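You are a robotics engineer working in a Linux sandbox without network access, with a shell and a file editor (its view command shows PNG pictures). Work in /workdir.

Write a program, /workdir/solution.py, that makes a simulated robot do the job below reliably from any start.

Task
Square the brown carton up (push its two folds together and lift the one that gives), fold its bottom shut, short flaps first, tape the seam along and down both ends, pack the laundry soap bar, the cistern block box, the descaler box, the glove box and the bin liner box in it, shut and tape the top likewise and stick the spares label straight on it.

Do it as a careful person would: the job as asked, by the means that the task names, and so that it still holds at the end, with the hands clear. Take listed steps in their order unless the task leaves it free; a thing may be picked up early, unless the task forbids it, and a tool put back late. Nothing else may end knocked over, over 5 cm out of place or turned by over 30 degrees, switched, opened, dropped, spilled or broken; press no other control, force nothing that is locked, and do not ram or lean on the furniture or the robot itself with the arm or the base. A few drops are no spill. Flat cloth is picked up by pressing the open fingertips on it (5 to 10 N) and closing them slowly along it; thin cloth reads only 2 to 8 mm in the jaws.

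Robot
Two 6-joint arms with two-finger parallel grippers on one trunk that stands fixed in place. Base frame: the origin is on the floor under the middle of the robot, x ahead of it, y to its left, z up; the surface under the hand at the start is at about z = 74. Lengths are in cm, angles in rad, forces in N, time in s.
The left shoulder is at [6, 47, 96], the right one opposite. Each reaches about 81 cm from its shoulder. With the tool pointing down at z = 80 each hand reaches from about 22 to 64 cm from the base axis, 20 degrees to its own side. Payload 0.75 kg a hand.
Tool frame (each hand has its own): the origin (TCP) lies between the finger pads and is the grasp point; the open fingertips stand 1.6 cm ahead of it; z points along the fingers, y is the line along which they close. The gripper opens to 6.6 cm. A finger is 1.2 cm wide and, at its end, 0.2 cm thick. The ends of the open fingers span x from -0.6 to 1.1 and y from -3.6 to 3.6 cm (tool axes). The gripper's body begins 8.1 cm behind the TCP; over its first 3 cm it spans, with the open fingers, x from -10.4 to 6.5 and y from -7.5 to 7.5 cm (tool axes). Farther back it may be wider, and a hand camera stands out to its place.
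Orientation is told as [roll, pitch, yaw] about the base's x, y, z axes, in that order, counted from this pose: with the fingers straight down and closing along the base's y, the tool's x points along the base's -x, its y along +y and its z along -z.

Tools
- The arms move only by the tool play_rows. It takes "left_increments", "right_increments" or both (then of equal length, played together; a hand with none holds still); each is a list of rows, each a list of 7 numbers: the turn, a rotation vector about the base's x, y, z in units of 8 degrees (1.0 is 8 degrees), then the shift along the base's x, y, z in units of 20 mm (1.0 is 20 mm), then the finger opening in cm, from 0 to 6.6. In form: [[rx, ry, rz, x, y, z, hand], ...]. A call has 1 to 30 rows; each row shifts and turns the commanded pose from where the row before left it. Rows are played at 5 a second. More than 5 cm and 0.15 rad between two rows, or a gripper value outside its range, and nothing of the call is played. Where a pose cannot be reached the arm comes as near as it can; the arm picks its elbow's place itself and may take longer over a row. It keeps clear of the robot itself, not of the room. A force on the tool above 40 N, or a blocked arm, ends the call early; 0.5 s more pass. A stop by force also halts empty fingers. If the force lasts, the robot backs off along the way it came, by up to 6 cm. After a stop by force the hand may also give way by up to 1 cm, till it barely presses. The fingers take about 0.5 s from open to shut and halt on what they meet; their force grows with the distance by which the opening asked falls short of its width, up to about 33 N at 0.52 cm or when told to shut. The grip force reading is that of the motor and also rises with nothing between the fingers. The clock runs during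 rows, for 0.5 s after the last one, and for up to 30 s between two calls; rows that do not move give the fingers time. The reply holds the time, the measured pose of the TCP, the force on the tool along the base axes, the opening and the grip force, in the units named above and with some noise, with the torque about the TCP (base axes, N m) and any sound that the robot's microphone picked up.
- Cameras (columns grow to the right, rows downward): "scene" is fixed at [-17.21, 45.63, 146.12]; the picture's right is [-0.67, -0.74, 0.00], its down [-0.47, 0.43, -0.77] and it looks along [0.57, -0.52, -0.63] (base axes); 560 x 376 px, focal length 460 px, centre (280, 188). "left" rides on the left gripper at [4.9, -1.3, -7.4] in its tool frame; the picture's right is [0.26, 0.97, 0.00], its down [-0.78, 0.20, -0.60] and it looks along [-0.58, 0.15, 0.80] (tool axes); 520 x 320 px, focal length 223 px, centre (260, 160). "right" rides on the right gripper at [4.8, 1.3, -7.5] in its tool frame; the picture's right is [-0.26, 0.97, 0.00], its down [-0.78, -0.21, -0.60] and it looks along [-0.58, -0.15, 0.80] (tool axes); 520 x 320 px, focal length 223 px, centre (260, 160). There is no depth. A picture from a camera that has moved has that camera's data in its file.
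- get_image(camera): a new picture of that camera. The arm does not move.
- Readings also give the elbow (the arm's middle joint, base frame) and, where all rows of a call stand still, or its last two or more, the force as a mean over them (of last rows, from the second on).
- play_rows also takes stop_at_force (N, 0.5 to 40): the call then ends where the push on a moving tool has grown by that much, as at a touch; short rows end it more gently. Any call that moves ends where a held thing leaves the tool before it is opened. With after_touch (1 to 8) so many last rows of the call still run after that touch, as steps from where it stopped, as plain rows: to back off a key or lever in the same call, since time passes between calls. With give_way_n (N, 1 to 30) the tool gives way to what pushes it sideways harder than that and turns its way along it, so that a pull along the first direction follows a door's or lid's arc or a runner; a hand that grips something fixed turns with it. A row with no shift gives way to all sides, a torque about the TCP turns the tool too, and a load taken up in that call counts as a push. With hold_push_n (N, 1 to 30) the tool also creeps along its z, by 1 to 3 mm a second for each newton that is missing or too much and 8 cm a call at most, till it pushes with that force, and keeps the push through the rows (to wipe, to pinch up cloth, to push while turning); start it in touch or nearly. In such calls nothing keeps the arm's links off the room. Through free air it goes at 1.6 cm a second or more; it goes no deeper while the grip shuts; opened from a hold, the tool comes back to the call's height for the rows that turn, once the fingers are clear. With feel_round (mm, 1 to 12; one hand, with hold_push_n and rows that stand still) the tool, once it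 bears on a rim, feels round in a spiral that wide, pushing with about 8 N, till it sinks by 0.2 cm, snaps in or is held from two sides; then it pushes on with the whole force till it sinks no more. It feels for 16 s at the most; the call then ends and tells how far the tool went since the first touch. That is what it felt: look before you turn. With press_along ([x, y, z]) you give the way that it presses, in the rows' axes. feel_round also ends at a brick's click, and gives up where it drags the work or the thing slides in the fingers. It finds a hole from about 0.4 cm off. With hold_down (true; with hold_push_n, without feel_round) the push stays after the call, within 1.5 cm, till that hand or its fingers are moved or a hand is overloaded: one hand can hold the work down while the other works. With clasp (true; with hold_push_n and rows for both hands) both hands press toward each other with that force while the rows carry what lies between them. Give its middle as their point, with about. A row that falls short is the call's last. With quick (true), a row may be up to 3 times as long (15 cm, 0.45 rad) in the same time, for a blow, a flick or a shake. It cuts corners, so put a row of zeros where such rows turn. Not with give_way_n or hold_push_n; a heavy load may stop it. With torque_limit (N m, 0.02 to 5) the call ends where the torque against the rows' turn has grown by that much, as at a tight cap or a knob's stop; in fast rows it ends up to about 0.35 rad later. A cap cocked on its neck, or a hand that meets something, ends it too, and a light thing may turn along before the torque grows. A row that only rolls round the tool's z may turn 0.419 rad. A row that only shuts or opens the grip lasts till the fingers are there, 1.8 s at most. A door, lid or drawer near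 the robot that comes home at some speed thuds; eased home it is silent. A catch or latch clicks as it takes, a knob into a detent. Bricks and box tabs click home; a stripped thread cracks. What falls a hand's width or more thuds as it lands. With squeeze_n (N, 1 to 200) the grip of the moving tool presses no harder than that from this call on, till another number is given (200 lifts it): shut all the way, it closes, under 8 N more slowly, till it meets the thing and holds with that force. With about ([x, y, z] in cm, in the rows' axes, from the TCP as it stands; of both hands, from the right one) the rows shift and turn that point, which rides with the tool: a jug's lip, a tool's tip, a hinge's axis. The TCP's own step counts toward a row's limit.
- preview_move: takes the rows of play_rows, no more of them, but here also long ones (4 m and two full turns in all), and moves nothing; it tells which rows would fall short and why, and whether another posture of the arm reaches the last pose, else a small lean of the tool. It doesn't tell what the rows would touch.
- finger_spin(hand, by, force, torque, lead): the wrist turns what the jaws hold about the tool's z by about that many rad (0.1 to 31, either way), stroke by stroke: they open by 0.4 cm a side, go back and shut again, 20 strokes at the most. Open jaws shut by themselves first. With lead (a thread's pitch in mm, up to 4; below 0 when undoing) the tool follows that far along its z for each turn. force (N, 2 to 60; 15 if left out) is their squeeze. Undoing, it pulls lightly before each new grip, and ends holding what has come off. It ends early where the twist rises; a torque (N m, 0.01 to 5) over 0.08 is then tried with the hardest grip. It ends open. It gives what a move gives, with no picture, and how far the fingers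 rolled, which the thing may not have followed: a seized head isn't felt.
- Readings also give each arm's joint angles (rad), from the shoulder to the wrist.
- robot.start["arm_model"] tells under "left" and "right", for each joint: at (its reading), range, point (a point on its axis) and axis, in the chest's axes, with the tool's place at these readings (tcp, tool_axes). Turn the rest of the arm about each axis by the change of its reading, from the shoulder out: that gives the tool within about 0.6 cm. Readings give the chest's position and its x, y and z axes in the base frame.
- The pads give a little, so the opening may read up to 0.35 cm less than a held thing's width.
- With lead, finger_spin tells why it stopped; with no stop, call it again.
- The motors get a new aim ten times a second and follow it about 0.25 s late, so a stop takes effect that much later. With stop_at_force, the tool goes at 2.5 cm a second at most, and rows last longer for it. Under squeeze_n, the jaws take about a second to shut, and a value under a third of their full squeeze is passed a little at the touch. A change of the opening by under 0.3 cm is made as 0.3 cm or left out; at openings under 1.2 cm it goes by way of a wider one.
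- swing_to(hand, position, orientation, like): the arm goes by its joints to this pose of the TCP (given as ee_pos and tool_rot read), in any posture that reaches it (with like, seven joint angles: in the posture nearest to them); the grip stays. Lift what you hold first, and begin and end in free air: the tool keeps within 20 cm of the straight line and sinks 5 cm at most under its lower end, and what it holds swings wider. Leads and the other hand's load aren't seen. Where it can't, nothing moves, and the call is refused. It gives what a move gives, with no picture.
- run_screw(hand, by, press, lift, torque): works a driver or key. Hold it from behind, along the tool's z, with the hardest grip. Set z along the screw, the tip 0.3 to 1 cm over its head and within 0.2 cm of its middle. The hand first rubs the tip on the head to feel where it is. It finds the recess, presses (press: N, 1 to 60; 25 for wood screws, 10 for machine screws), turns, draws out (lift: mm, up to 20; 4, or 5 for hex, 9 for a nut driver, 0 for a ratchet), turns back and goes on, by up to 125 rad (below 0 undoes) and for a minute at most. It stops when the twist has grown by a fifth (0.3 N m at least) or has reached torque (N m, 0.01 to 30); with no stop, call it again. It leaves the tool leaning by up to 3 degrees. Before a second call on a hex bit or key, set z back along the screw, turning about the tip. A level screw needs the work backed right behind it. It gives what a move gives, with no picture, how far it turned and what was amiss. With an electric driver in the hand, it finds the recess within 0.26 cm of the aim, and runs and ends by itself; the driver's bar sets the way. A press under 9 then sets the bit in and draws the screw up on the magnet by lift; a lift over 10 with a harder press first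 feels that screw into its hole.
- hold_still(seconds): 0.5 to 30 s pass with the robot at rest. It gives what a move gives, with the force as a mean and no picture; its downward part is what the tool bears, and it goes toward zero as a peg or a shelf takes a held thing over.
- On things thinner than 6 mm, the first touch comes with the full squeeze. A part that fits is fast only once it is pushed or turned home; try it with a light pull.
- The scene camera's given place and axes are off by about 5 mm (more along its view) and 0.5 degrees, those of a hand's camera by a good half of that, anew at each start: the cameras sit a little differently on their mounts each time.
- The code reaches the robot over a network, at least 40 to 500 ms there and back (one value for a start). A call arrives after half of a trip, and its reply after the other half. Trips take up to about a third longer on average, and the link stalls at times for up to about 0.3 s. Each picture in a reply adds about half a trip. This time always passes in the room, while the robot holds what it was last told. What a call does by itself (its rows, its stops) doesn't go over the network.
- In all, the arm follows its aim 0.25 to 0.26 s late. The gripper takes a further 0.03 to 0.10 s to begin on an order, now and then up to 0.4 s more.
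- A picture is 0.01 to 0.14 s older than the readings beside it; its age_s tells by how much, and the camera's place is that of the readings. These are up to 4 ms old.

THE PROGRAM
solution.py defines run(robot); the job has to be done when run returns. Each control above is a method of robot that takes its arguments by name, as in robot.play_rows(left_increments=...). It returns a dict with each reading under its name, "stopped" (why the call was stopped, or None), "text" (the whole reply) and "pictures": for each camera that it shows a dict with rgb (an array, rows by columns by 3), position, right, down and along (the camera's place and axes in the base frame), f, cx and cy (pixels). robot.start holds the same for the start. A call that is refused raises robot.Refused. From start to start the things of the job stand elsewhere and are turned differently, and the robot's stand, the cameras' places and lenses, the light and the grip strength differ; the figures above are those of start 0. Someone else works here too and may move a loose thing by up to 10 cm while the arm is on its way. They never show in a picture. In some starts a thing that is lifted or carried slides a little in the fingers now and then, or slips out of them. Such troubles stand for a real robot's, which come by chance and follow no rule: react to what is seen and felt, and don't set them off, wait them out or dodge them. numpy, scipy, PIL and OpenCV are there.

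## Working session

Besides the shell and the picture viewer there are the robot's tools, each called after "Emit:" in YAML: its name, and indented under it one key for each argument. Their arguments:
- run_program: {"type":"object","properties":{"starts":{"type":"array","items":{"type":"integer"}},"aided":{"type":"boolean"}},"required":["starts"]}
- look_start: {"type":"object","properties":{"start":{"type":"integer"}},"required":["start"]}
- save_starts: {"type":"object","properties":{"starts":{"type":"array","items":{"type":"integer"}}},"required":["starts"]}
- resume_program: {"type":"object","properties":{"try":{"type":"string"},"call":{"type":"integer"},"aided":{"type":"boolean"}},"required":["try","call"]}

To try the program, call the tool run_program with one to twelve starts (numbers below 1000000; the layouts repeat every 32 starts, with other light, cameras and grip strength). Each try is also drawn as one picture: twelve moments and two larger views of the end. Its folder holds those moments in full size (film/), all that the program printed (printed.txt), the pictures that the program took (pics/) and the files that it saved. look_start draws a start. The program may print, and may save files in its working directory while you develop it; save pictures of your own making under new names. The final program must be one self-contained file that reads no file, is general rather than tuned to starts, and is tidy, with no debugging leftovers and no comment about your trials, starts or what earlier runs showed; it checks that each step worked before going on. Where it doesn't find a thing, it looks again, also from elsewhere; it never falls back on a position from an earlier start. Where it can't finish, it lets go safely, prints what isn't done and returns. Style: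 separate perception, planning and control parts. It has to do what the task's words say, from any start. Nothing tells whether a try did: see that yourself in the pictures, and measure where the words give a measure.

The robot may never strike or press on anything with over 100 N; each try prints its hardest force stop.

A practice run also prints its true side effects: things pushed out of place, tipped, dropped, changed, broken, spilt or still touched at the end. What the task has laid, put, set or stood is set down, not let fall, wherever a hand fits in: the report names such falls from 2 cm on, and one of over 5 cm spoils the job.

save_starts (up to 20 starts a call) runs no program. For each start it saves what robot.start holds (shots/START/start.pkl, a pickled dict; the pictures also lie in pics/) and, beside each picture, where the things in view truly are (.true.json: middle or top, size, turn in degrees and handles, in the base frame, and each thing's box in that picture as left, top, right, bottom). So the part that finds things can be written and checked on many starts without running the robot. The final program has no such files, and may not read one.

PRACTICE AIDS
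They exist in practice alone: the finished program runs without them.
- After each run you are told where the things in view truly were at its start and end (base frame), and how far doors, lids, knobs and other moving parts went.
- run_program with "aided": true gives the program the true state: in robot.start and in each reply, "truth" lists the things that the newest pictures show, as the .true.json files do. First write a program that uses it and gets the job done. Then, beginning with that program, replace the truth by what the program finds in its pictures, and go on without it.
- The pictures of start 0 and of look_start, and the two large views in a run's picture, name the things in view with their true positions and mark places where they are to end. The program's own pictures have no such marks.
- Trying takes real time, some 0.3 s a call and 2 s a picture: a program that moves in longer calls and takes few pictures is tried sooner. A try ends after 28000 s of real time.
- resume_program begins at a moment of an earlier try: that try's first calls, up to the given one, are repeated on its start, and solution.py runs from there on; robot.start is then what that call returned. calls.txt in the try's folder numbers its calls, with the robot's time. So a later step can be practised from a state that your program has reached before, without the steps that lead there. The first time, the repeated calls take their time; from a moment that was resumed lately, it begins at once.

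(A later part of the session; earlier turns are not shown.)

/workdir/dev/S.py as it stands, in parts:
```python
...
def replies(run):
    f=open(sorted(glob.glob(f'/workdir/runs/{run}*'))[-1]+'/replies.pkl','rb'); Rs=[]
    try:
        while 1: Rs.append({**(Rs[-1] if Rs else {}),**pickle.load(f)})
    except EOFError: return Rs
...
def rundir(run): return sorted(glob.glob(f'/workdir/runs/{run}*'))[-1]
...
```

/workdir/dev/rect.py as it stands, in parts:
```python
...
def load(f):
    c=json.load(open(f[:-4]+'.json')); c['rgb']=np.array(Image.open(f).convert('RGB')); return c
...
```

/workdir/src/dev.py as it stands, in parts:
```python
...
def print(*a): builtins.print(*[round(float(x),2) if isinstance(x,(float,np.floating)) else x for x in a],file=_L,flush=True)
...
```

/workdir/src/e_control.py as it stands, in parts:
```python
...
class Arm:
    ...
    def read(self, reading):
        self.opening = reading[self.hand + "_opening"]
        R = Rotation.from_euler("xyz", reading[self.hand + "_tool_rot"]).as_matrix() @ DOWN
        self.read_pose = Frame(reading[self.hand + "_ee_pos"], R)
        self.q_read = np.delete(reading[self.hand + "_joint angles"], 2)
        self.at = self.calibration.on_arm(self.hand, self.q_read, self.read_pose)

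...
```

```bash
cd /workdir && cat src/b_perception.py src/b_things.py
```

```text
# ======================================================================
# Perception: cameras
# ======================================================================

Colour = namedtuple("Colour", "hue spread saturation")
AGAINST = 0.8


class View(Frame):
    """A picture, with its camera's place and axes (right, down, along)."""

    def __init__(self, name, picture, q):
        axes = np.column_stack([picture["right"], picture["down"], picture["along"]])
        super().__init__(picture["position"], Rotation.from_matrix(axes).as_matrix())
        self.name, self.q, self.given = name, q, Frame(self.p, self.R)
        self.rgb, self.f = np.asarray(picture["rgb"], np.uint8), picture["f"]
        self.centre = vec(picture["cx"], picture["cy"]) - 0.5
        self.hsv, self.known = None, {}

    def project(self, points):
        local = self.into(points)
        return local[..., :2] / np.maximum(local[..., 2:], 0.1) * self.f + self.centre

    def rays(self, pixels):
        flat = (np.asarray(pixels, float) - self.centre) / self.f
        return np.concatenate([flat, np.ones_like(flat[..., :1])], -1) @ self.R.T

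    def sample(self, image, points):
        """An image's values at a grid of points; zero outside the picture."""
        pixels = np.where(self.into(points)[..., 2:] > 2, self.project(points), -9).astype(np.float32)
        return cv2.remap(image, pixels, None, cv2.INTER_LINEAR)

    def balance(self, white):
        self.hsv = cv2.cvtColor((cv2.GaussianBlur(self.rgb, (0, 0), 0.8) / white).astype(np.float32), cv2.COLOR_RGB2HSV)
        return self

    def evidence(self, colour):
        """For each pixel: 1 if it has the colour, 0 if the black robot may hide it, else below 0."""
        if colour not in self.known:
            hue, saturation, light = cv2.split(self.hsv)
            has = (np.abs(wrap(hue - colour.hue)) <= colour.spread) & (saturation >= colour.saturation)
            dark = (light < 0.55) & (saturation * light < 0.12)
            has = cv2.morphologyEx(np.uint8(has & ~dark), cv2.MORPH_CLOSE, np.ones((7, 7)))
            self.known[colour] = cv2.GaussianBlur(np.float32(np.where(has, 1, -AGAINST * ~dark)), (0, 0), 1.5)
        return self.known[colour]

    def ahead(self, points):
        """The corners of that part of a convex solid which is ahead of the camera."""
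        depth = self.into(points)[:, 2:] - 1.5
        front = depth[:, 0] > 0
        cuts = [points[front] + (p - points[front]) * depth[front] / (depth[front] - d)
                for p, d in zip(points[~front], depth[~front])]
        return np.vstack([points[front], *cuts])

    def covered(self, colour, outlines):
        """The evidence in the pixels that convex outlines cover."""
        hulls = [self.project(points) for points in map(self.ahead, outlines) if len(points)]
        if not hulls:
            return np.zeros(0)
        corners = np.vstack(hulls)
        low, high = (np.clip(ends, 0, self.rgb.shape[1::-1]).astype(int) for ends in (corners.min(0), corners.max(0) + 2))
        if (low >= high).any():
            return np.zeros(0)
        canvas = np.zeros((high - low)[::-1], np.uint8)
        for hull in hulls:
            cv2.fillConvexPoly(canvas, cv2.convexHull(np.int32(16 * (hull - low))), 1, shift=4)
        return self.evidence(colour)[low[1]:high[1], low[0]:high[0]][canvas.view(bool)]


class Calibration:
    """How the arms and cameras differ from their readings.

    For each camera: the shift and turn of its mount; for those on an arm also the
    shift of the arm's foot and the offsets of its joints.
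    """

    SPREAD = np.array([
        *[[0.2, 0.2, 0.4] + [0.004] * 3 + [0.4, 0.4, 0.08] + [0.015, 0.005, 0.008, 0.05, 0.025, 0.045]] * 2,
        [0.4, 0.4, 0.7] + [0.007] * 3 + [0.0] * 9])

    def __init__(self, values=None):
        table = np.zeros(self.SPREAD.shape)
        if values is not None:
            table[self.SPREAD > 0] = values * self.SPREAD[self.SPREAD > 0]
        rows = dict(zip((*HANDS, "scene"), table))
        self.mount = {name: Frame(row[:3], from_rotvec(row[3:6])) for name, row in rows.items()}
        self.foot = {hand: rows[hand][6:9] for hand in HANDS}
        self.offset = {hand: rows[hand][9:] for hand in HANDS}

    def on_arm(self, hand, q, frame):
        """Where a frame that rides on the tool truly is, at these joint readings."""
        read, true = Frame(*forward(hand, q)[:2]), Frame(*forward(hand, q + self.offset[hand])[:2])
        return Frame(true.out(read.into(frame.p)) + self.foot[hand], true.R @ read.R.T @ frame.R)

    def camera(self, view):
        frame = self.on_arm(view.name, view.q, view.given) if view.name in HANDS else view.given
        return Frame(frame.out(self.mount[view.name].p), frame.R @ self.mount[view.name].R)

    def correct(self, view):
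        frame = self.camera(view)
        view.p, view.R = frame.p, frame.R
        return view


def finger_mask(views):
    """The part of a hand camera's pictures that stays dark whatever it looks at."""
    brightest = np.percentile([cv2.blur(view.rgb.max(2), (3, 3)) for view in views], 90, axis=0)
    return ndimage.binary_dilation(brightest < 0.5 * np.percentile(brightest, 75), iterations=4)


def features(view, hidden):
    gray = cv2.resize(cv2.cvtColor(view.rgb, cv2.COLOR_RGB2GRAY), None, fx=2, fy=2, interpolation=cv2.INTER_CUBIC)
    free = None if hidden is None else np.kron(~hidden, np.ones((2, 2))).astype(np.uint8)
    keys, words = cv2.SIFT_create(1500, contrastThreshold=0.025, enable_precise_upscale=True).detectAndCompute(gray, free)
    if not keys:
        return np.zeros((0, 2)), np.zeros((0, 128))
    return (np.array([k.pt for k in keys]) - 0.5) / 2, np.sqrt(words / words.sum(1, keepdims=True))


def match(a, b, found_a, found_b, slack):
    """Pairs of features that look alike and whose rays nearly meet ahead of both cameras."""
    ra, rb = (r / np.linalg.norm(r, axis=1, keepdims=True) for r in (a.rays(found_a[0]), b.rays(found_b[0])))
    if min(len(ra), len(rb)) < 2:
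        return []
    base = unit(b.p - a.p)
    na, nb = np.cross(base, ra), np.cross(base, rb)
    scale = np.hypot(np.linalg.norm(na, axis=1)[:, None], np.linalg.norm(nb, axis=1))
    meets = (np.abs(na @ rb.T) < slack * scale) & (na @ nb.T > 0) & ((ra @ base)[:, None] - rb @ base > -slack)
    unlike = np.sqrt(np.maximum(2 - 2 * found_a[1] @ found_b[1].T, 0))
    unlike[~meets] = 0.62
    best, second = unlike.argmin(1), np.partition(unlike, 1, axis=1)[:, 1]
    return [(i, j) for i, j in enumerate(best)
            if unlike[i, j] < min(0.45, 0.8 * second[i]) and unlike[:, j].argmin() == i]


class Tracks:
    """Spots that are seen in several views."""

    def __init__(self, views, found, slack, chained):
        self.views = views
        pixels = np.vstack([f[0] for f in found])
        owner = np.concatenate([np.full(len(f[0]), k) for k, f in enumerate(found)])
        first = np.searchsorted(owner, range(len(views)))
        pairs = np.array([(first[a] + i, first[b] + j) for a in range(len(views)) for b in range(a)
                          if np.linalg.norm(views[a].p - views[b].p) > 2
                          for i, j in match(views[a], views[b], found[a], found[b], slack)], int).reshape(-1, 2)
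        members, self.track = pairs.ravel(), np.arange(pairs.size) // 2
        if chained:
            links = sparse.coo_matrix((np.ones(len(pairs)), pairs.T), shape=(len(owner),) * 2)
            members = np.unique(pairs)
            self.track = np.unique(csgraph.connected_components(links)[1][members], return_inverse=True)[1]
        self.owner, self.pixels = owner[members], pixels[members]
        self.focal = np.array([view.f for view in views])[self.owner]
        self.flat = (self.pixels - np.array([view.centre for view in views])[self.owner]) / self.focal[:, None]
        self.range = np.full(len(members), 40.0)
        self.sum = sparse.csr_matrix((np.ones(len(members)), (self.track, np.arange(len(members)))))

    def errors(self, cameras):
        """By how many pixels each sighting misses the place where its track's rays meet."""
        p, R = np.array([c.p for c in cameras])[self.owner], np.array([c.R for c in cameras])[self.owner]
        normals = R[:, :, :2] - R[:, :, 2:] * self.flat[:, None, :]
        weighted = normals @ normals.transpose(0, 2, 1) / self.range[:, None, None] ** 2
        left = (self.sum @ weighted.reshape(-1, 9)).reshape(-1, 3, 3) + 1e-12 * np.eye(3)
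        self.points = np.linalg.solve(left, (self.sum @ np.einsum("nij,nj->ni", weighted, p))[..., None])[..., 0]
        local = np.einsum("ni,nij->nj", self.points[self.track] - p, R)
        self.depth = np.maximum(local[:, 2], 5.0)
        return (local[:, :2] / self.depth[:, None] - self.flat) * self.focal[:, None]

    def misses(self, cameras):
        """For each sighting, the error of its whole track; endless for spots too near or too far."""
        self.errors(cameras)
        self.range = self.depth
        squares = (self.errors(cameras) ** 2).sum(1) + 1e9 * ((self.depth < 12) | (self.depth > 400))
        return np.sqrt(self.sum @ squares / (np.bincount(self.track) - 1))[self.track]


def calibrate(views):
    """The calibration under which the views agree best, and the spots that they agree on."""
    hidden = {hand: finger_mask([view for view in views if view.name == hand]) for hand in HANDS}
    found = [features(view, hidden.get(view.name)) for view in views]
    values = np.zeros(np.count_nonzero(Calibration.SPREAD))

    def cameras(v):
        calibration = Calibration(v)
        return [calibration.camera(view) for view in views]

    for slack, chained, tolerances in ((0.11, False, (16, 10, 6, 4, 2.5, 1.5)), (0.012, False, (1.5, 1)),
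                                       (0.005, True, (1.5, 1, 1, 0.8, 0.8))):
        tracks = Tracks([Calibration(values).correct(view) for view in views], found, slack, chained)
        for tolerance in tolerances:
            miss = tracks.misses(cameras(values))
            scale = (1 / (1 + (miss / tolerance) ** 2) / tolerance)[:, None]
            values = gauss_newton(lambda v: np.r_[(tracks.errors(cameras(v)) * scale).ravel(), v], values)
    agreeing = [views[k].name for k in tracks.owner[miss < 1]]
    if min(agreeing.count(hand) for hand in HANDS) < 150:
        raise Setback("the cameras' pictures do not agree")
    return Calibration(values), tracks.points[np.unique(tracks.track[miss < 1])]


# ======================================================================
# Perception: things, found by laying their coloured shapes over the pictures
# ======================================================================

TABLE = 74.0
PLATFORM = span((-30, -65, 76.8), (17.7, 65, 83))
CARD, TAPE, RED = Colour(34, 11, 0.2), Colour(32, 14, 0.5), Colour(2, 12, 0.25)
TEAL, COLOURED, LIT, BLACK = Colour(190, 16, 0.15), Colour(0, 180, 0.13), Colour(0, 180, 0), Colour(0, -1, 0)

Item = namedtuple("Item", "size hand colour")
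ITEMS = {"laundry soap bar": Item((9.5, 5.2, 3.4), "left", Colour(54, 11, 0.25)),
         "cistern block box": Item((9.8, 5.0, 3.0), "left", Colour(220, 16, 0.22)),
         "descaler box": Item((8.2, 4.4, 3.6), "left", Colour(145, 25, 0.17)),
         "glove box": Item((10.5, 5.0, 3.8), "right", Colour(332, 18, 0.15)),
         "bin liner box": Item((11.0, 4.4, 4.0), "right", Colour(268, 22, 0.15))}
FLAT, CARTON, GUN, LABEL, FEEDER, LEAFLET = "flat carton", "carton", "tape gun", "label", "label feeder", "leaflet"
HALF_LENGTH, HALF_WIDTH, WALL, FLAP = 12.2, 8.7, 10.6, 8.3
FLAT_SIZE = vec(40.7, 27.7, 1.0)
LABEL_LENGTH, LABEL_WIDTH, FEEDER_HEIGHT = 11.4, 7.6, 7.5


def corners(low, high):
    return np.array(list(product(*zip(low, high))), float)


def grid(frame, xs, ys):
    return frame.out(np.stack(np.meshgrid(xs, ys, [0.0], indexing="ij"), -1)[:, :, 0])


def table_colour(views):
    """What the grey table looks like to one camera."""
    points = grid(upright(0, 0, TABLE, 0), np.arange(24, 56), np.arange(-64, 56))
    seen = np.vstack([view.sample(view.rgb, points).reshape(-1, 3) for view in views])
    seen = seen[seen.min(1) > 0]
    return np.median(seen[seen[:, 2] >= 0.8 * np.percentile(seen[:, 2], 92)], axis=0)


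class Fit:
    """A shape laid over some views. shape(eye, *values) gives, by colour, the convex outlines seen from the eye."""

    def __init__(self, shape, views, values):
        self.shape, self.views, self.values = shape, views, vec(*values)
        self.pixels = np.concatenate([view.covered(*part) for view in views for part in shape(view.p, *values).items()])
        self.score = self.pixels.sum()

    @property
    def support(self):
        """The share of the shape's visible pixels that have its colour; low if hardly any are visible."""
        return np.count_nonzero(self.pixels > 0.2) / (np.count_nonzero(np.abs(self.pixels) > 0.2) + 60)

    def refined(self, steps, fineness=0.05):
        steps = vec(*steps)
        found = optimize.minimize(lambda u: -Fit(self.shape, self.views, self.values + u * steps).score, 0 * steps,
                                  method="Nelder-Mead", options={"initial_simplex": np.eye(len(steps) + 1, len(steps)),
                                                                 "xatol": fineness, "fatol": np.inf})
        return Fit(self.shape, self.views, self.values + found.x * steps)


def best_fit(shape, views, guesses, steps, keep=4):
    def score(fit):
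        return fit.score
    rough = sorted((Fit(shape, views, guess) for guess in guesses), key=score)[-keep:]
    return max((fit.refined(steps, 0.15) for fit in rough), key=score).refined(-0.5 * vec(*steps))


def steepness(view, points):
    return (view.p - points)[..., 2] / np.linalg.norm(view.p - points, axis=-1)


def survey_map(views, colour, height):
    """A grid at some height over the table, and each view's vote for a colour at its points."""
    points = grid(upright(0, 0, TABLE + height, 0), np.arange(12, 84, 0.5), np.arange(-84, 72, 0.5))
    return points, np.array([view.sample(view.evidence(colour), points) * steepness(view, points) ** 3 for view in views])


def patch(views, colour, height, width):
    """Where the views agree on a patch of some colour and width at some height over the table."""
    points, votes = survey_map(views, colour, height)
    share = np.maximum(votes, 0).sum(0) / (np.abs(votes).sum(0) + 0.5)
    middle, around = (ndimage.gaussian_filter(share, size * width, mode="constant") for size in (0.6, 2.4))
    return points.reshape(-1, 3)[np.argmax(middle - 2 * around)]


def from_above(views, place):
    """The views that look down on a place most steeply."""
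    least = 0.7 * max(steepness(view, place) for view in views)
    return [view for view in views if steepness(view, place) > least]


def item_shape(item, eye, frame):
    """A small box is coloured but for a band along its top and one of its ends."""
    half = vec(*item.size) / 2
    faces = [(Z, (-1, -0.45, 1), (1, 1, 1)), (X, (1, -1, -1), (1, 1, 1)),
             (Y, (-1, 1, -1), (1, 1, 1)), (-Y, (-1, -1, -1), (1, -1, 1))]
    return {item.colour: [frame.out(half * corners(low, high)) for normal, low, high in faces
                          if frame.into(eye) / half @ normal > 1]}


def find_item(name, views):
    def lying(x, y, yaw):
        return Block((x, y, TABLE + item.size[2] / 2), rot(Z, yaw), item.size)
    item = ITEMS[name]
    place = patch(views, item.colour, item.size[2], 5)
    guesses = [(*upright(*place, yaw).out(-0.5 * Y)[:2], yaw) for yaw in range(0, 360, 30)]
    fit = best_fit(lambda eye, *values: item_shape(item, eye, lying(*values)), from_above(views, place), guesses, (1, 1, 8), 8)
    return lying(*fit.values) if fit.support > 0.5 else None


def find_flat(views):
    """The flat carton's frame on the table. Its x points from the fold with the short wall on top to the other one."""
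    outline = corners(FLAT_SIZE * (-0.5, -0.5, 0), FLAT_SIZE * (0.5, 0.5, 0.9))
    place = patch(views, CARD, 1, 25)
    views, guesses = from_above(views, place), [(*place[:2], yaw) for yaw in range(0, 180, 15)]
    fit = best_fit(lambda eye, x, y, yaw: {CARD: [upright(x, y, TABLE, yaw).out(outline)]}, views, guesses, (1, 1, 3), 2)
    x, y, yaw = fit.values

    def slits(frame):
        """How much darker than its surroundings the card is where the slits between the flaps would be."""
        points = grid(frame, np.arange(-6.5, -0.4, 0.1), np.r_[-12:-6, 7:13]) + 1.3 * Z
        lines = np.hstack([view.sample(view.hsv[..., 2], points)[:, view.sample(view.evidence(CARD), points[::60]).min(0) > 0]
                           for view in views])
        return np.sum(1 - lines.min(0) / np.median(lines, axis=0)) / (lines.shape[1] + 1)
    return max((upright(x, y, TABLE, yaw + turn) for turn in (0, 180)), key=slits) if fit.support > 0.85 else None


# The gun's frame: origin where the handle begins, x toward the roller, y toward the roll, z up as it lies.
GUN_HEIGHT, HUB = 2.9, vec(5.7, 2.7, 2.5)
CIRCLE = np.array([(cosd(a), sind(a), 0) for a in range(0, 360, 20)])
HANDLE = corners((-13.1, -1.05, -1.2), (-0.1, 1.05, 1.2))


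def gun_shape(eye, gun):
    return {RED: [gun.out(HANDLE), gun.out(HUB + 3.6 * CIRCLE)]}


def find_gun(views):
    def lying(x, y, yaw):
        return upright(x, y, TABLE + GUN_HEIGHT, yaw)
    place = patch(views, RED, GUN_HEIGHT + HUB[2], 7)
    fit = best_fit(lambda eye, *values: gun_shape(eye, lying(*values)), from_above(views, place),
                   [(*upright(*place, yaw).out(-HUB)[:2], yaw) for yaw in range(0, 360, 8)], (0.8, 0.8, 4))
    return lying(*fit.values) if fit.support > 0.75 else None


def label_shape(label, ground):
    """The label, whose x points to its teal end, and a margin of what it lies on."""
    end, side = LABEL_LENGTH / 2, LABEL_WIDTH / 2
    parts = {TEAL: [((end - 2.3, -side, 0), (end, side, 0))], LIT: [((-2, -side, 0), (end, side, 0))],
             ground: [((-2, way * side, 0), (end, way * (side + 1.6), 0)) for way in (1, -1)]
             + [((end, -side, 0), (end + 2, side, 0))]}
    return {colour: [label.out(corners(*ends)) for ends in outlines] for colour, outlines in parts.items()}


def band_shape(eye, label):
    return {TEAL: label_shape(label, BLACK)[TEAL]}


def find_label(views, height=FEEDER_HEIGHT, ground=BLACK):
    def lying(x, y, yaw):
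        return upright(*vec(x, y, TABLE + height) - rot(Z, yaw) @ X * (LABEL_LENGTH / 2 - 1.15), yaw)
    place = patch(views, TEAL, height, 3)
    views, guesses = from_above(views, place), [(*place[:2], yaw) for yaw in range(-72, 73, 12)]
    label = lying(*best_fit(lambda eye, *values: label_shape(lying(*values), ground), views, guesses, (0.8, 0.8, 4)).values)
    return label if Fit(lambda eye: band_shape(eye, label), views, ()).support > 0.3 else None


SHAPES = {GUN: gun_shape, LABEL: lambda eye, label: label_shape(label, BLACK),
          **{name: partial(item_shape, item) for name, item in ITEMS.items()}}


def find_near(shape, frame, views):
    """Where exactly a thing lies, if it still lies about at a frame."""
    fit = best_fit(lambda eye, *values: shape(eye, frame.moved(*values)), views, [(0, 0, 0)], (0.8, 0.8, 4))
    found = frame.moved(*fit.values)
    return found if fit.support > 0.5 and alike(frame, found, 1.3, 7) else None


def find_held(shape, tool, held, views, support=0.5):
    """Where a thing lies in the tool's frame, if it has slid or swivelled between the pads since it lay at `held`."""
    def at(x, z, angle):
        R = rot(Y, angle)
        return Frame(vec(x, 0, z) + Z - R @ Z, R).frame(held)
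    guesses = [(0, 0, angle) for angle in (-30, -15, 0, 15, 30)]
    fit = best_fit(lambda eye, *values: shape(eye, tool.frame(at(*values))), views, guesses, (0.5, 0.5, 4), 2)
    return at(*fit.values) if fit.support > support else None


def find_leaflet(spots):
    """The leaning sheet on which most of the spots beyond the things lie, as a thick block."""
    spots = spots[span((50, -70, TABLE + 3), (98, 40, TABLE + 30)).distance(spots) < 0]

    def on_sheet(R):
        depths = spots @ R[:, 0]
        counts, edges = np.histogram(depths, np.arange(-60, 120, 0.5))
        return spots[np.abs(depths - edges[np.convolve(counts, (1, 1)).argmax()]) < 0.5] @ R
    R = max((rot(Z, yaw) @ rot(Y, lean) for yaw in range(-40, 41) for lean in range(20, 41, 2)), key=lambda R: len(on_sheet(R)))
    if len(on_sheet(R)) < 40:
        return None
    low, high = np.percentile(on_sheet(R), (1.5, 98.5), axis=0) + ((0, -7, -6), (10, 3, 1))
    return Block(R @ (low + high) / 2, R, high - low)


def find_table(views):
    """The outline of the grey table top."""
    points, votes = survey_map(views, COLOURED, 0)
    parts = ndimage.label(ndimage.binary_opening(votes.sum(0) < -0.4 * np.abs(votes).sum(0) - 0.05, iterations=3))[0]
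    top = (parts == np.bincount(parts[parts > 0]).argmax()) | (np.abs(points[..., :2] - (40, 0)) < (19, 40)).all(-1)
    return cv2.convexHull(np.float32(points[top][:, :2]))


class Carton(Frame):
    """The erected carton: the middle of its walls, with x along the long ones and z toward the flaps to be worked on.

    `flaps` are the angles by which the near, far, right and left one are folded in;
    `skirt` is how far open flaps stand out at the other end.
    """

    def __init__(self, p, R, skirt, flaps=(0, 0, 0, 0), shear=0.0):
        super().__init__(p, R)
        self.skirt, self.flaps, self.shear = skirt, vec(*flaps), shear
        self.rim, self.across = Frame(self.out(WALL / 2 * Z), R), rot(Z, shear) @ Y

    def outlines(self):
        along, across = (HALF_LENGTH + 0.15) * X, (HALF_WIDTH + 0.15) * self.across
        parts = [corners((-1, -1, -WALL - self.skirt), (1, 1, 0.2)) @ (along, across, Z)]
        for middle, half, angle in zip((-along, along, -across, across), (across, across, along, along), self.flaps):
            flap = (FLAP + 0.2) * (Z * cosd(angle) - unit(middle) * sind(angle))
            parts.append(corners((1, -0.97, 0), (1, 0.97, 1)) @ (middle, half, flap))
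        return [self.rim.out(part) for part in parts]

    @property
    def bulk(self):
        points = self.into(np.vstack(self.outlines()))
        return self.block(span(points.min(0), points.max(0)))


def find_carton(guess, views):
    def at(x, y, yaw, shear, *flaps):
        return Carton(guess.p + (x, y, 0), rot(Z, yaw) @ guess.R, guess.skirt, (*guess.flaps[:2], *flaps), shear)

    def shape(eye, *values):
        return {CARD: at(*values).outlines()}
    guesses = [(x, y, 0, guess.shear, *guess.flaps[2:]) for x, y in product((-8, 0, 8), repeat=2)]
    fit = best_fit(shape, views, guesses, (2, 2, 5, 5, 3, 3), 2).refined((0.5, 0.5, 2, 3, 6, 6))
    return at(*fit.values) if fit.support > 0.8 else None


class World:
    """What is known of the table: its outline, and a frame for each thing that stands on it."""

    BULK = {GUN: [span((-13.3, -1.1, -1.2), (0, 1.1, 1.2)), span((0, -2.7, -2.9), (11.1, 8.1, 2.9)),
                  span((11, -4.5, -2.9), (17.4, 0, 2.9))],
            FEEDER: [span((-3.4, -6, -FEEDER_HEIGHT), (8.4, 6, 0))],
            LABEL: [span((-LABEL_LENGTH / 2, -LABEL_WIDTH / 2, -0.3), (0, LABEL_WIDTH / 2, 0.1))],
            FLAT: [span(FLAT_SIZE * (-0.5, -0.5, 0), FLAT_SIZE * (0.5, 0.5, 1.3))]}

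    def __init__(self):
        self.outline = None
        self.things = {"unseen things": span((15, -80, 60), (90, 80, 84)), "unseen leaflet": span((60, -55, 60), (90, 12, 102))}

    def bulk(self, name, frame=None):
        frame = frame or self.things[name]
        if name in self.BULK:
            return [frame.block(part) for part in self.BULK[name]]
        return [frame.bulk if name == CARTON else frame]

    def obstacles(self, ignore=()):
        return [PLATFORM] + [block for name in self.things if name not in ignore for block in self.bulk(name)]

    def on_table(self, points, margin):
        return all(cv2.pointPolygonTest(self.outline, (x, y), True) > margin for x, y, _ in points)
```

```bash
cd /workdir && cat src/dev.py src/devend.py; for f in all go b l s r v; do echo "--- $f"; cat dev/$f; done; cat dev/S.py
```

```text
# ---- dev ----
import builtins, pickle, time, sys, io, base64, zlib, functools
np.set_printoptions(precision=2,suppress=True,linewidth=200)
_L=open('log.txt','w')
def print(*a): builtins.print(*[round(float(x),2) if isinstance(x,(float,np.floating)) else x for x in a],file=_L,flush=True)
def dbg(*a): print('   .',_spy.n,*a)
_S=open('replies.pkl','wb'); _K=open('states.pkl','wb'); _F=open('fits.pkl','wb')
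class _P(pickle.Pickler):
    def persistent_id(s,o):
        if isinstance(o,type) and o.__module__==Frame.__module__: return o.__name__
        if isinstance(o,Spy): return '_spy'
class _U(pickle.Unpickler):
    def persistent_load(s,n): return globals()[n]
def _dumps(o): f=io.BytesIO(); _P(f).dump(o); return zlib.compress(f.getvalue(),1)
View.__getstate__=lambda v:{**v.__dict__,'known':{},'hsv':None,'rgb':None}
class Spy:
    def __init__(s,r):
        global _spy; _spy=s; s.r=r; s.start=r.start; s.Refused=r.Refused; s.T={}; s.n=FROM; s.np=0; s.job=None; s.note(r.start)
    def save(s): pickle.dump((s.n,_dumps((s.job,s.T))),_K); _K.flush()
    def note(s,o):
        s.new={t['name']:dict(t,n=s.n) for t in o.get('truth') or []}; s.T.update(s.new)
        pickle.dump({k:v for k,v in o.items() if k!='pictures'},_S); _S.flush()
    def __getattr__(s,k):
        def f(**kw):
            o=getattr(s.r,k)(**kw); s.n+=1; s.note(o); s.np+=k=='get_image'
            if k!='get_image':
                e=[l[:200] for l in o['text'].split('\n') if l and not l.startswith(('left_','right_','chest','clock','left joints','right joints','stops so')) and 'squeeze' not in l and set(l.replace(',','').split())-{'heard:','rip','snap'}]
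                if e: print('  !',s.n,e)
            return o
        return f
def pic(*cams):
    return [_spy.job.eyes.view(c) for c in cams or ('scene',)]
def fr(f): return None if f is None else f'({f.p[0]:.1f} {f.p[1]:.1f} {f.yaw:.0f})'
def true_of(name):
    T=_spy.T
    if name in ITEMS and name in T: return upright(*T[name]['centre'],T[name]['yaw'])
    if name==FLAT and 'brown carton' in T: t=T['brown carton']; R=rot(Z,t['yaw']); return Frame(vec(*t['centre'][:2],74)+8.5*R[:,0],R)
    if name==GUN and 'red tape gun' in T: g=T['red tape gun']; R=rot(Z,g['yaw']); return Frame(g['handles'][0]+R@vec(7.25,0,0),R)
    if name==LABEL and 'spares label' in T: t=T['spares label']; return upright(*t['centre'],t['yaw']+90)
def err(name,f):
    t=true_of(name)
    return '' if t is None or f is None else f'e({f.p[0]-t.p[0]:.1f} {f.p[1]-t.p[1]:.1f} {wrap(f.yaw-t.yaw):.0f})'
def hinges():
    return ' '.join(''.join(w[0] for w in n.split()[2:4])+f"{t['now']:.0f}" for n,t in sorted(_spy.T.items(),key=lambda a:a[0].split()[3:]+a[0].split()) if 'now' in t and abs(t['now'])>2.5 and 'right wall' not in n and 'back wall' not in n)
def carton_true():
    g=lambda n:_spy.T.get('brown carton'+n); P=[p for p in ((g(''),g(' back wall')),(g(' left wall'),g(' right wall'))) if None not in p]
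    if P: a,b=max(P,key=lambda p:min(p[0]['n'],p[1]['n'])); return (vec(*a['centre'])+b['centre'])/2
def _wrap(cls,name,before=None,after=None):
    f=getattr(cls,name) if cls else globals()[name]
    @functools.wraps(f)
    def g(*a,**k):
        if before: before(*a,**k)
        o=f(*a,**k)
        if after: after(o,*a,**k)
        return o
    setattr(cls,name,g) if cls else globals().__setitem__(name,g)
def _step(name):
    def before(s,*a,**k): _spy.save(); print(_spy.n,name,*[x[:7] if isinstance(x,str) else x for x in a if isinstance(x,(str,int,float,np.number))])
    _wrap(Job,name,before)
for _n in STEPS:
    if hasattr(Job,_n): _step(_n)
def _rec(kind,*data): pickle.dump((_spy.n,kind,_dumps((data,_spy.T,_spy.job.eyes.white))),_F); _F.flush()
_wrap(Body,'picture',after=lambda v,*a:setattr(v,'k',_spy.np))
def _found(o,s,name,*a,**k):
    t=true_of(name)
    if t is not None and not alike(Frame((*o.p[:2],t.p[2]),o.R),t,.8,3) or VERB: print('   f',_spy.n,name[:7],fr(o),err(name,o))
_wrap(Eyes,'find',after=_found)
def _finder(name,f):
    def g(views):
        o=f(views); _rec(name,views,o)
        if o is None: print('   none',_spy.n,name,len(views))
        return o
    return g
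Eyes.FINDERS={n:_finder(n,f) for n,f in Eyes.FINDERS.items()}
_wrap(Eyes,'survey',after=lambda o,s:print('  ',*[n[:3]+fr(f)+err(n,f) for n,f in s.world.things.items() if n not in (FEEDER,*ITEMS)]))
def _carton(o,guess,views):
    _rec('carton',views,o,guess); t=carton_true()
    print('   c',_spy.n,len(views),*(('none',t) if o is None else (fr(footing(o)),f'sh{o.shear:.0f}',o.flaps.round().astype(int),'' if t is None else f'e{(o.p-t).round(1)} y{_spy.T["brown carton"]["yaw"]}')),hinges())
_wrap(None,'find_carton',after=_carton)
def _held(o,shape,tool,held,views,*a):
    _rec('held',views,o,tool,held)
    if o is None or not alike(o,held,.5,4) or VERB or a: print('   h',_spy.n,o and ((o.p-held.p).round(1),round(np.degrees(to_rotvec(o.R@held.R.T)[1]))))
_wrap(None,'find_held',after=_held)
_wrap(Job,'roll',after=lambda o,s,rim,k:print('   r',_spy.n,k[-1][0],o,'snap'*s.body.heard.count('snap'),rim.into(s.arm['right'].at.out(s.arm['right'].contact)).round(1)))
def _near(o,shape,frame,views):
    n=next((k for k,f in SHAPES.items() if f is shape),'?'); _rec('near '+n,views,o,frame); t=true_of(n)
    if o is None or t is not None and not alike(Frame((*o.p[:2],t.p[2]),o.R),t,.7,3) or VERB: print('   g',_spy.n,n[:7],err(n,frame),'->',o and err(n,o))
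_wrap(None,'find_near',after=_near)
def inside():
    F=upright(*carton_true()[:2],74,wrap(_spy.T['brown carton']['yaw'],180))
    return ' '.join(f"{n[:3]}{F.into(t['centre']).round(1)}{wrap(t['yaw']-F.yaw,180):.0f}"+(f"t{t['tilt']}" if t['tilt'] else '') for n,t in _spy.T.items() if n in ITEMS and np.abs(F.into(t['centre'])[:2]).max()<12)
_wrap(Job,'pack',after=lambda *a:print('   in',inside()))
def job(robot):
    r=Spy(robot)
    r.job=N=Job(r)
    if STATE:
        r.job,r.T=_U(io.BytesIO(zlib.decompress(base64.b64decode(STATE)))).load(); O=r.job
        for o,n in ((O,N),(O.body,N.body),(O.eyes,N.eyes),(O.world,N.world),*((O.arm[h],N.arm[h]) for h in HANDS)): o.__dict__={**n.__dict__,**o.__dict__}
    return r.job

_run=run
def run(robot):
    import traceback
    try: _run(robot)
    except Exception as e: print('EXC',repr(e),[(f.name,f.lineno) for f in traceback.extract_tb(e.__traceback__)[1:]])
--- all
#!/bin/bash
# all [RUN CALL STEP]: the whole job with retries
cd /workdir; dev/b $1 $2 <<F
def run(robot):
    J=job(robot)
    for k,(n,s) in enumerate(J.steps()):
        if k>=${3:-0} and k<${4:-99}: _spy.save(); print(_spy.n,'STEP',k); J.attempt(s)
    print('DONE')
F
--- go
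#!/bin/bash
# go [RUN CALL STEP]
cd /workdir; dev/b $1 $2 <<F
def run(robot):
    J=job(robot)
    for n,s in J.steps()[${3:-0}:$4]: s()
F
--- b
#!/bin/bash
# b [k] [RUN CALL]
rm -f /workdir/v/a.png
cd /workdir; if [ "$1" = k ]; then shift; else cat > src/exp.py; fi
python3 - $1 $2 > /tmp/state.py <<'P'
import sys,glob,pickle,base64
st=None; n=int(sys.argv[2]) if len(sys.argv)>2 else 0
if n:
    try:
        f=open(sorted(glob.glob(f'runs/{sys.argv[1]}*'))[0]+'/states.pkl','rb')
        while st is None:
            k,s=pickle.load(f)
            if k==n: st=base64.b64encode(s).decode()
    except (OSError,EOFError): print('no state',file=sys.stderr)
print(f'\nFROM={n}; STATE={st!r}; VERB=0')
print("STEPS='park pack slide_flat square_up stand_up carry turn_over shut_and_tape fold_short_flap shut_long_flaps turn_gun take_gun put_gun_back tape_seam stick_label'.split()")
P
cat src/[a-f]*_*.py /tmp/state.py src/dev.py src/exp.py src/devend.py > solution.py
python3 dev/names.py solution.py
--- l
#!/bin/bash
d=$(ls -d /workdir/runs/* | sort -V | tail -1); echo $d $(tail -1 $d/calls.txt); sed "s/ None None None//; s/bb90 fb90 lb90 rb90/B/; s/np.float64//g; s/array//g" $d/log.txt | cut -c1-${1:-200}
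--- s
#!/usr/bin/env python3
"""s RUN [n] : notable lines and the tail of each start's log"""
import sys,glob,re
n=int(sys.argv[2]) if len(sys.argv)>2 else 3
for d in sorted(glob.glob(f'/workdir/runs/{sys.argv[1]}*'),key=lambda d:int(d.split('start')[1])):
    L=open(d+'/log.txt').read().split('\n')[:-1]; print('==',d.split('/')[-1],' '.join(open(d+'/calls.txt').readlines()[-1].split()[:2])); step=''
    for i,l in enumerate(L):
        if 'STEP' in l: step=l.replace(' STEP ','/S')
        big=(m:=re.search(r' e\[(.*?)\]',l)) and max(abs(float(x)) for x in m[1].split())>1.0
        if l.startswith(('  !','Try','EXC','   g','   f','   h','   none')) or 'none' in l or big or (i>=len(L)-n and L[-1]!='DONE') or l=='DONE':
            l=re.sub(r'the force on the tool |; the commanded pose.*?(?=["\')]+[\].)])| \(the readings are from after the stop\)|np.float64|array|\(.g., \d+\), |\(.run., \d+\), |\(.attempt., \d+\), ','',l).replace('bb90 fb90 lb90 rb90','B')
            print(step,l.strip()[:230]); step=''
--- r
#!/usr/bin/env python3
"""r RUN a b [hand]: readings"""
import sys,glob,pickle,numpy as np
np.set_printoptions(precision=1,suppress=True,linewidth=200)
d=sorted(glob.glob(f'/workdir/runs/{sys.argv[1]}*'))[-1]; f=open(d+'/replies.pkl','rb'); Rs=[]
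try:
    while 1: Rs.append(pickle.load(f))
except EOFError: pass
calls=[l.split() for l in open(d+'/calls.txt') if l[0].isdigit() or l.strip()[0].isdigit()]; off=int(calls[-1][0])-(len(Rs)-1); kind={int(c[0]):c[-1] for c in calls}
for n in range(int(sys.argv[2]),int(sys.argv[3])+1):
    o=Rs[n-off]
    if kind.get(n)=='get_image': continue
    print(n,kind.get(n,'')[:5],o.get('clock'),*[f"{h[0]}{np.array(o[h+'_ee_pos'])} F{np.array(o[h+'_contact_force']).round().astype(int)} o{o[h+'_opening']}" for h in (sys.argv[4:] or ('left','right'))],o.get('heard') or '')
--- v
#!/usr/bin/env python3
"""v [cols] [scale] [slice] : montage of the pictures of the newest run (hand pictures turned upright)"""
import sys,glob,os,json
sys.path.insert(0,'/workdir/dev')
from mont import mont
from PIL import Image
run=os.environ.get('RUN')
run=sorted(glob.glob(f'/workdir/runs/{run}*'))[-1] if run else max(glob.glob('/workdir/runs/*'),key=lambda d:int(os.path.basename(d).split('_')[0]))
f=sorted([x for x in glob.glob(run+'/pics/*.png') if '/000_' not in x],key=lambda x:int(os.path.basename(x).split('_')[0]))
cols=int(sys.argv[1]) if len(sys.argv)>1 else 3; sc=float(sys.argv[2]) if len(sys.argv)>2 else 1
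if len(sys.argv)>3:
    a=sys.argv[3]
    if ':' in a: f=eval('f['+a+']')
    elif a.isalpha(): f=[x for x in f if a in os.path.basename(x)]
    elif '-' in a: lo,hi=map(int,a.split('-')); f=[x for x in f if lo<=int(os.path.basename(x).split('_')[0])<=hi]
    else: f=[x for x in f if int(os.path.basename(x).split('_')[0]) in eval('['+a+']')]
ims=[]
for x in f:
    i=Image.open(x).convert('RGB')
    j=x[:-4]+'.json'
    if os.path.exists(j) and json.load(open(j))['down'][2]>0: i=i.rotate(180)
    ims.append(i)
print(run,len(f))
mont(ims,'/workdir/v/a.png',cols,sc,[os.path.basename(x) for x in f])
import glob,pickle,time,sys,json,os
exec(''.join(open(f).read() for f in sorted(glob.glob('/workdir/src/[a-f]*_*.py'))))
np.set_printoptions(precision=2,suppress=True,linewidth=200)
def things(n):
    T={}
    for c in ('left','right','scene'): T.update({t['name']:t for t in json.load(open(f'/workdir/shots/{n}/pics/000_{c}.true.json'))['things']})
    return T
def flat_of(n):
    t=things(n)['brown carton inside']; R=rot(Z,t['yaw']); return Frame(vec(*t['top'][:2],74)+R@vec(8.5,4.8,0),R)
def replies(run):
    f=open(sorted(glob.glob(f'/workdir/runs/{run}*'))[-1]+'/replies.pkl','rb'); Rs=[]
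    try:
        while 1: Rs.append({**(Rs[-1] if Rs else {}),**pickle.load(f)})
    except EOFError: return Rs
def cal10():
    C=Calibration(); C.offset={'right':np.radians([-.99,-.12,.15,3.49,-.5,-.76]),'left':np.radians([-1.54,-.11,-.39,4.38,2.31,-3.63])}; C.foot={'right':vec(-.09,-.36,.03),'left':vec(.37,.17,-.05)}; return C
def run_view(run,name,C=None):
    from PIL import Image
    f=sorted(glob.glob(f'/workdir/runs/{run}*'))[-1]+'/pics/'+name; j=json.load(open(f+'.json')); j['rgb']=np.array(Image.open(f+'.png').convert('RGB')); cam=name.split('_')[1]; q=None
    if cam!='scene':
        def d(r):
            R=Rotation.from_euler('xyz',r[cam+'_tool_rot']).as_matrix()@DOWN; return np.linalg.norm(R@camera_mount(cam).p+r[cam+'_ee_pos']-j['position'])
        q=np.delete(min(replies(run),key=d)[cam+'_joint angles'],2)
    v=View(cam,j,q); return C.correct(v) if C else v
def rectify(v,o,u,w,nu,nw,s=20):
    g=np.mgrid[0:nw*s,0:nu*s]/s; P=o+g[1][...,None]*u+g[0][...,None]*w; m=v.project(P).astype(np.float32); return cv2.remap(v.rgb,m[...,0],m[...,1],cv2.INTER_LINEAR)
def show(ims,cols=3,sc=1,names=None):
    sys.path.insert(0,'/workdir/dev'); from mont import mont; from PIL import Image
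    mont([Image.fromarray(np.ascontiguousarray(i)) for i in ims],'/workdir/v/a.png',cols,sc,names or ['']*len(ims))
COL={'laundry soap bar':(230,200,0),'cistern block box':(0,80,220),'descaler box':(0,160,60),'glove box':(240,100,160),'bin liner box':(130,60,190),'label feeder':(60,60,60),'spares label':(170,170,170),'red tape gun':(220,0,0)}
def blocks_of(n):
    T=things(n); B={k:Block(t['centre'],rot(Z,t['yaw']),t['size']) for k,t in T.items() if 'tilt' in t and 'brown carton' not in k}
    if 'label feeder' not in B and 'spares label' in B: l=B['spares label']; B['label feeder']=Block(l.out((0,2.5,-3.75)),l.R,(12,11.8,7.5))
    return B
def top_map(B,s=3):
    im=np.full((70*s,130*s,3),255,np.uint8); px=lambda P:np.round(np.c_[(55-P[:,1])*s,(85-P[:,0])*s]).astype(np.int32)
    for x in range(20,85,10): cv2.line(im,(0,(85-x)*s),(130*s,(85-x)*s),(225,225,225) if x!=40 else (190,190,190))
    for y in range(-70,55,10): cv2.line(im,((55-y)*s,0),((55-y)*s,70*s),(225,225,225) if y else (190,190,190))
    for k,b in B.items():
        P=px(b.out(np.array([(1,1,0),(1,-1,0),(-1,-1,0),(-1,1,0)])*b.size/2))
        cv2.fillPoly(im,[P],COL[k]) if k in COL else cv2.polylines(im,[P],True,(150,90,30) if 'flat' in k else (0,0,0))
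    return im,px
class W0:
    table=74
    def __init__(s,n): s.things=blocks_of(n)
def start_views(n):
    s=pickle.load(open(f'/workdir/shots/{n}/start.pkl','rb'))
    return {c:View(c,p,None if c=='scene' else np.delete(s[c+'_joint angles'],2)) for c,p in s['pictures'].items()}
def survey(s):
    """calibrated survey views, truth, calibration, track points"""
    f=sorted(glob.glob(f'/workdir/runs/*_start{s}/views.pkl'))[-1]; D,T=pickle.load(open(f,'rb')); V=[View(n,p,q) for n,q,p in D]
    hid={h:finger_mask([v for v in V if v.name==h]) for h in HANDS}
    if not os.path.exists(f+'.cal'):
        t=time.time(); C,n,tr,miss=calibrate(V,hid); print(s,n,'t',round(time.time()-t,1),'median miss',np.median(miss).round(2),np.bincount(tr.owner[miss<1]))
        for h in HANDS: print('  ',h,np.degrees(C.offset[h]),C.foot[h],C.mount[h].p)
        pickle.dump(({k:(m.p,m.R) for k,m in C.mount.items()},C.foot,C.offset,tr.points[np.unique(tr.track[miss<1])]),open(f+'.cal','wb'))
    m,foot,off,pts=pickle.load(open(f+'.cal','rb')); C=Calibration(); C.mount={k:Frame(*a) for k,a in m.items()}; C.foot,C.offset=foot,off
    for v in V: v.hidden=hid.get(v.name)
    return [C.correct(v) for v in V],T,C,pts
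SURV=sorted({int(f.split('start')[1].split('/')[0]) for f in glob.glob('/workdir/runs/*/views.pkl')})
def balanced(V):
    W={c:table_colour([v for v in V if v.name==c]) for c in {v.name for v in V}}
    return [v.balance(W[v.name]) for v in V]
def true_frames(T):
    F={n:Block(T[n]['centre'],rot(Z,T[n]['yaw']),T[n]['size']) for n in ITEMS}
    t=T['brown carton inside']; R=rot(Z,t['yaw']); F['flat']=Frame(vec(*t['top'][:2],74)+R@vec(8.5,4.8,0),R)
    t=T['red tape gun']; R=rot(Z,t['yaw']); F['gun']=Frame(t['handles'][0]+R@vec(7.25,0,0),R)
    t=T['spares label']; F['label']=upright(*t['centre'],t['yaw']+90); return F
def overlay(fit,views=None,col=(0,0,255)):
    ims=[]
    for v in views or fit.views:
        im=v.rgb.copy()
        for c,O in fit.shape(v.p,*fit.values).items():
            for o in O:
                if v.into(o)[:,2].min()>1: cv2.polylines(im,[cv2.convexHull(np.int32(16*v.project(o)))],True,col,1,cv2.LINE_AA,4)
        ims.append(im if v.name=='scene' else im[::-1,::-1])
    return ims
def world_of(n):
    d=pickle.load(open('/workdir/dev/lay.pkl','rb'))[n]; w=World(); g=list(d['gun']); g[3]=g[3] if abs(g[3])<25 else 8
    L=upright(*d['leaf'][:2],74,d['leaf'][2]).frame(Frame((-10,0,0),rot(Y,30))).block(span((0,-23,-1),(10,23,31)))
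    w.things={FLAT:upright(*d['flat']),GUN:upright(*g),LEAFLET:L,FEEDER:upright(*d['label']),LABEL:upright(*d['label']),**{k:Block(c,rot(Z,y),ITEMS[k].size) for k,(c,y) in d['items'].items()}}
    ys=[f.p[1] for f in w.things.values()]; w.outline=cv2.convexHull(np.float32([(x,y) for x in (21,90) for y in (min(ys)-9,max(max(ys)+6,48))])); return w
def world_map(w,extra=(),s=3):
    im=np.full((75*s,135*s,3),255,np.uint8); px=lambda P:np.round(np.c_[(58-P[:,1])*s,(85-P[:,0])*s]).astype(np.int32)
    for P,c in extra:
        for p in px(P[P[:,2]<78.5]): cv2.circle(im,p.tolist(),0,c)
    for k in w.things:
        for b in w.bulk(k):
            H=cv2.convexHull(px(b.surface(50))); cv2.fillPoly(im,[H],COL[k]) if k in COL else cv2.polylines(im,[H],True,(150,90,30) if k==FLAT else (200,0,0) if k==GUN else (0,0,0))
    return im
def why(w,x): return f'[f{x.freedom:.2f} h{x.headroom:.1f} '+' '.join(f'{k[:7]}{x.gap(B):.1f}' for k,B in [('plat',[PLATFORM])]+[(k,w.bulk(k)) for k in w.things if k not in x.ignore] if x.gap(B)<1.3)+']'
def hh(hand,path,other,opose):
    """least gap between two arms"""
    qo=max(postures(other,opose),key=lambda q:q[4]); c,r=body_balls(other,qo,opose.grip); g=[]
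    for q0 in entries(hand,path):
        g.append(round(min((cdist(a,c)-r-b[:,None]).min() for a,b in (body_balls(hand,q,p.grip) for q,p in zip(track(hand,path,q0),path))),1))
    return g
import io,zlib
class _U(pickle.Unpickler):
    def persistent_load(s,n): return globals().get(n)
def rundir(run): return sorted(glob.glob(f'/workdir/runs/{run}*'))[-1]
def fits(run,kind=None,ns=None):
    """(n,kind,data,T)"""
    from PIL import Image
    d=rundir(run); P=sorted([x for x in glob.glob(d+'/pics/*.png') if '/000_' not in x],key=lambda x:int(os.path.basename(x).split('_')[0])); f=open(d+'/fits.pkl','rb'); g=[l for l in open(d+'/calls.txt')][-(len(replies(run))-1):]; P=P[-sum('get_image' in l for l in g):]
    try:
        while 1:
            n,k,b=pickle.load(f)
            if (kind and not (k in kind if not isinstance(kind,str) else k.startswith(kind))) or (ns and n not in ns): continue
            data,T,W=_U(io.BytesIO(zlib.decompress(b))).load()
            for v in data[0]:
                assert v.name in P[v.k-1],(v.name,P[v.k-1]); v.rgb=np.array(Image.open(P[v.k-1]).convert('RGB')); v.balance(W[v.name])
            yield n,k,data,T
    except EOFError: pass
```

```bash
cd /workdir && cat > /tmp/a.py <<'E'
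exec(open('/workdir/dev/S.py').read())
for run in ('104_start1','104_start3'):
  f=open(rundir(run)+'/replies.pkl','rb'); Rs=[]
  try:
    while 1: Rs.append(pickle.load(f))
  except EOFError: pass
  print(run,[l for l in open(rundir(run)+'/log.txt') if 'miss' in l or 'apart' in l][:4])
  n0=int([l for l in open(rundir(run)+'/log.txt') if 'miss' in l][0].split()[1])
  for n in range(n0-2,n0+7):
    T={t['name']:t for t in Rs[n].get('truth') or []}
    if n==n0-2 and run=='104_start1':
        for k,t in T.items():
            if 'carton' in k and 'flap' not in k: print({a:b for a,b in t.items() if a not in('box',)})
    print(n,[(k[13:],t.get('now'),t.get('centre'),t.get('tilt')) for k,t in T.items() if 'carton' in k and 'flap' not in k and 'inside' not in k])
E
python3 /tmp/a.py
```

```text
104_start1 ['   . 85 miss 0.18 40.68\n', '   . 87 miss -0.10 40.66\n', '   . 88 apart 38.79\n']
{'name': 'brown carton inside', 'top': [33.8, -7.5, 82.8], 'size': [22.8, 15.8], 'yaw': -90.0}
{'name': 'brown carton left wall', 'centre': [38.5, -4.0, 74.9], 'moves': 'turns', 'axis': [-1.0, 0.0, 0.0], 'pivot': [38.5, -12.5, 75.0], 'now': 2.0, 'shut_open': [90.0, 0.0]}
{'name': 'brown carton right wall', 'centre': [38.5, -28.0, 74.5], 'moves': 'turns', 'axis': [-1.0, 0.0, 0.0], 'pivot': [38.5, -19.5, 74.3], 'now': 2.0, 'shut_open': [90.0, 0.0]}
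{'name': 'brown carton back wall', 'centre': [38.5, -24.5, 75.2], 'moves': 'turns', 'axis': [-1.0, 0.0, 0.0], 'pivot': [38.5, -36.5, 75.0], 'now': 178.0, 'shut_open': [90.0, 0.0]}
83 [('left wall', 2.0, [38.5, -4.0, 74.9], None), ('right wall', 2.0, [38.5, -28.0, 74.5], None), ('back wall', 178.0, [38.5, -24.5, 75.2], None)]
84 [('left wall', 2.0, [38.5, -4.0, 74.9], None), ('right wall', 2.0, [38.5, -28.0, 74.5], None), ('back wall', 178.0, [38.5, -24.5, 75.2], None)]
85 [('left wall', 2.0, [38.5, -4.4, 74.9], None), ('right wall', 2.0, [38.5, -28.4, 74.5], None), ('back wall', 178.0, [38.5, -24.9, 75.2], None)]
86 [('left wall', 2.0, [38.5, -4.4, 74.9], None), ('right wall', 2.0, [38.6, -28.5, 74.5], None), ('back wall', 178.0, [38.6, -24.9, 75.2], None)]
87 [('left wall', 2.3, [38.7, -4.4, 74.9], None), ('right wall', 2.3, [38.7, -28.4, 74.5], None), ('back wall', 177.7, [38.7, -24.9, 75.3], None)]
88 [('left wall', 38.2, [38.5, -4.6, 79.9], None), ('right wall', 38.2, [38.8, -28.8, 79.8], None), ('back wall', 141.8, [38.8, -23.3, 85.4], None)]
89 [('left wall', 74.6, [37.8, -7.1, 92.4], None), ('right wall', 74.6, [38.2, -28.7, 81.2], None), ('back wall', 105.4, [38.0, -23.7, 93.2], None)]
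90 [('left wall', 135.0, [39.0, -10.0, 101.8], None), ('right wall', 135.0, [38.8, -26.1, 83.7], None), ('back wall', 45.0, [39.0, -18.8, 101.3], None)]
91 [('left wall', 135.0, [39.0, -10.0, 101.8], None), ('right wall', 135.0, [38.9, -26.1, 83.7], None), ('back wall', 45.0, [39.0, -18.8, 101.3], None)]
104_start3 ['   . 74 miss 0.16 40.80\n', '   . 76 miss -0.08 40.75\n', '   . 77 apart 40.87\n', '   . 80 miss -0.63 32.41\n']
72 [('', None, [45.5, -3.1, 74.2], 0), ('left wall', 2.0, [45.3, 0.4, 74.9], None), ('right wall', 2.0, [46.5, -23.6, 74.5], None), ('back wall', 178.0, [46.3, -20.0, 75.2], None)]
73 [('', None, [45.5, -3.1, 74.2], 0), ('left wall', 2.0, [45.3, 0.4, 74.9], None), ('right wall', 2.0, [46.5, -23.6, 74.5], None), ('back wall', 178.0, [46.3, -20.0, 75.2], None)]
74 [('', None, [45.5, -3.4, 74.2], 0), ('left wall', 2.0, [45.4, 0.1, 74.9], None), ('right wall', 2.0, [46.6, -23.9, 74.5], None), ('back wall', 178.0, [46.4, -20.4, 75.2], None)]
75 [('', None, [45.6, -3.5, 74.2], 0), ('left wall', 2.0, [45.4, 0.0, 74.9], None), ('right wall', 2.0, [46.7, -24.0, 74.5], None), ('back wall', 178.0, [46.5, -20.5, 75.2], None)]
76 [('', None, [45.5, -3.6, 74.2], 0), ('left wall', 2.0, [45.3, -0.1, 74.9], None), ('right wall', 2.0, [46.7, -24.0, 74.5], None), ('back wall', 178.0, [46.5, -20.5, 75.2], None)]
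77 [('', None, [46.2, -4.0, 77.3], 15), ('left wall', 2.0, [46.0, -0.4, 77.1], None), ('right wall', 2.0, [47.3, -23.7, 82.9], None), ('back wall', 178.0, [47.1, -20.1, 82.6], None)]
78 [('', None, [46.0, -6.9, 75.0], 4), ('back wall', 178.0, [48.6, -23.6, 76.7], None), ('right wall', 2.0, [49.1, -27.2, 76.1], None), ('left wall', 2.0, [45.5, -3.4, 75.5], None)]
79 [('', None, [47.4, -11.0, 75.3], 8), ('back wall', 178.0, [50.2, -27.7, 76.3], None), ('right wall', 2.0, [50.7, -31.2, 75.6], None), ('left wall', 2.0, [46.9, -7.5, 75.9], None)]
80 [('', None, [47.7, -8.4, 74.2], 0), ('back wall', 178.0, [49.6, -25.2, 75.2], None), ('right wall', 2.0, [50.0, -28.8, 74.5], None), ('left wall', 2.0, [47.3, -4.9, 74.9], None)]
```

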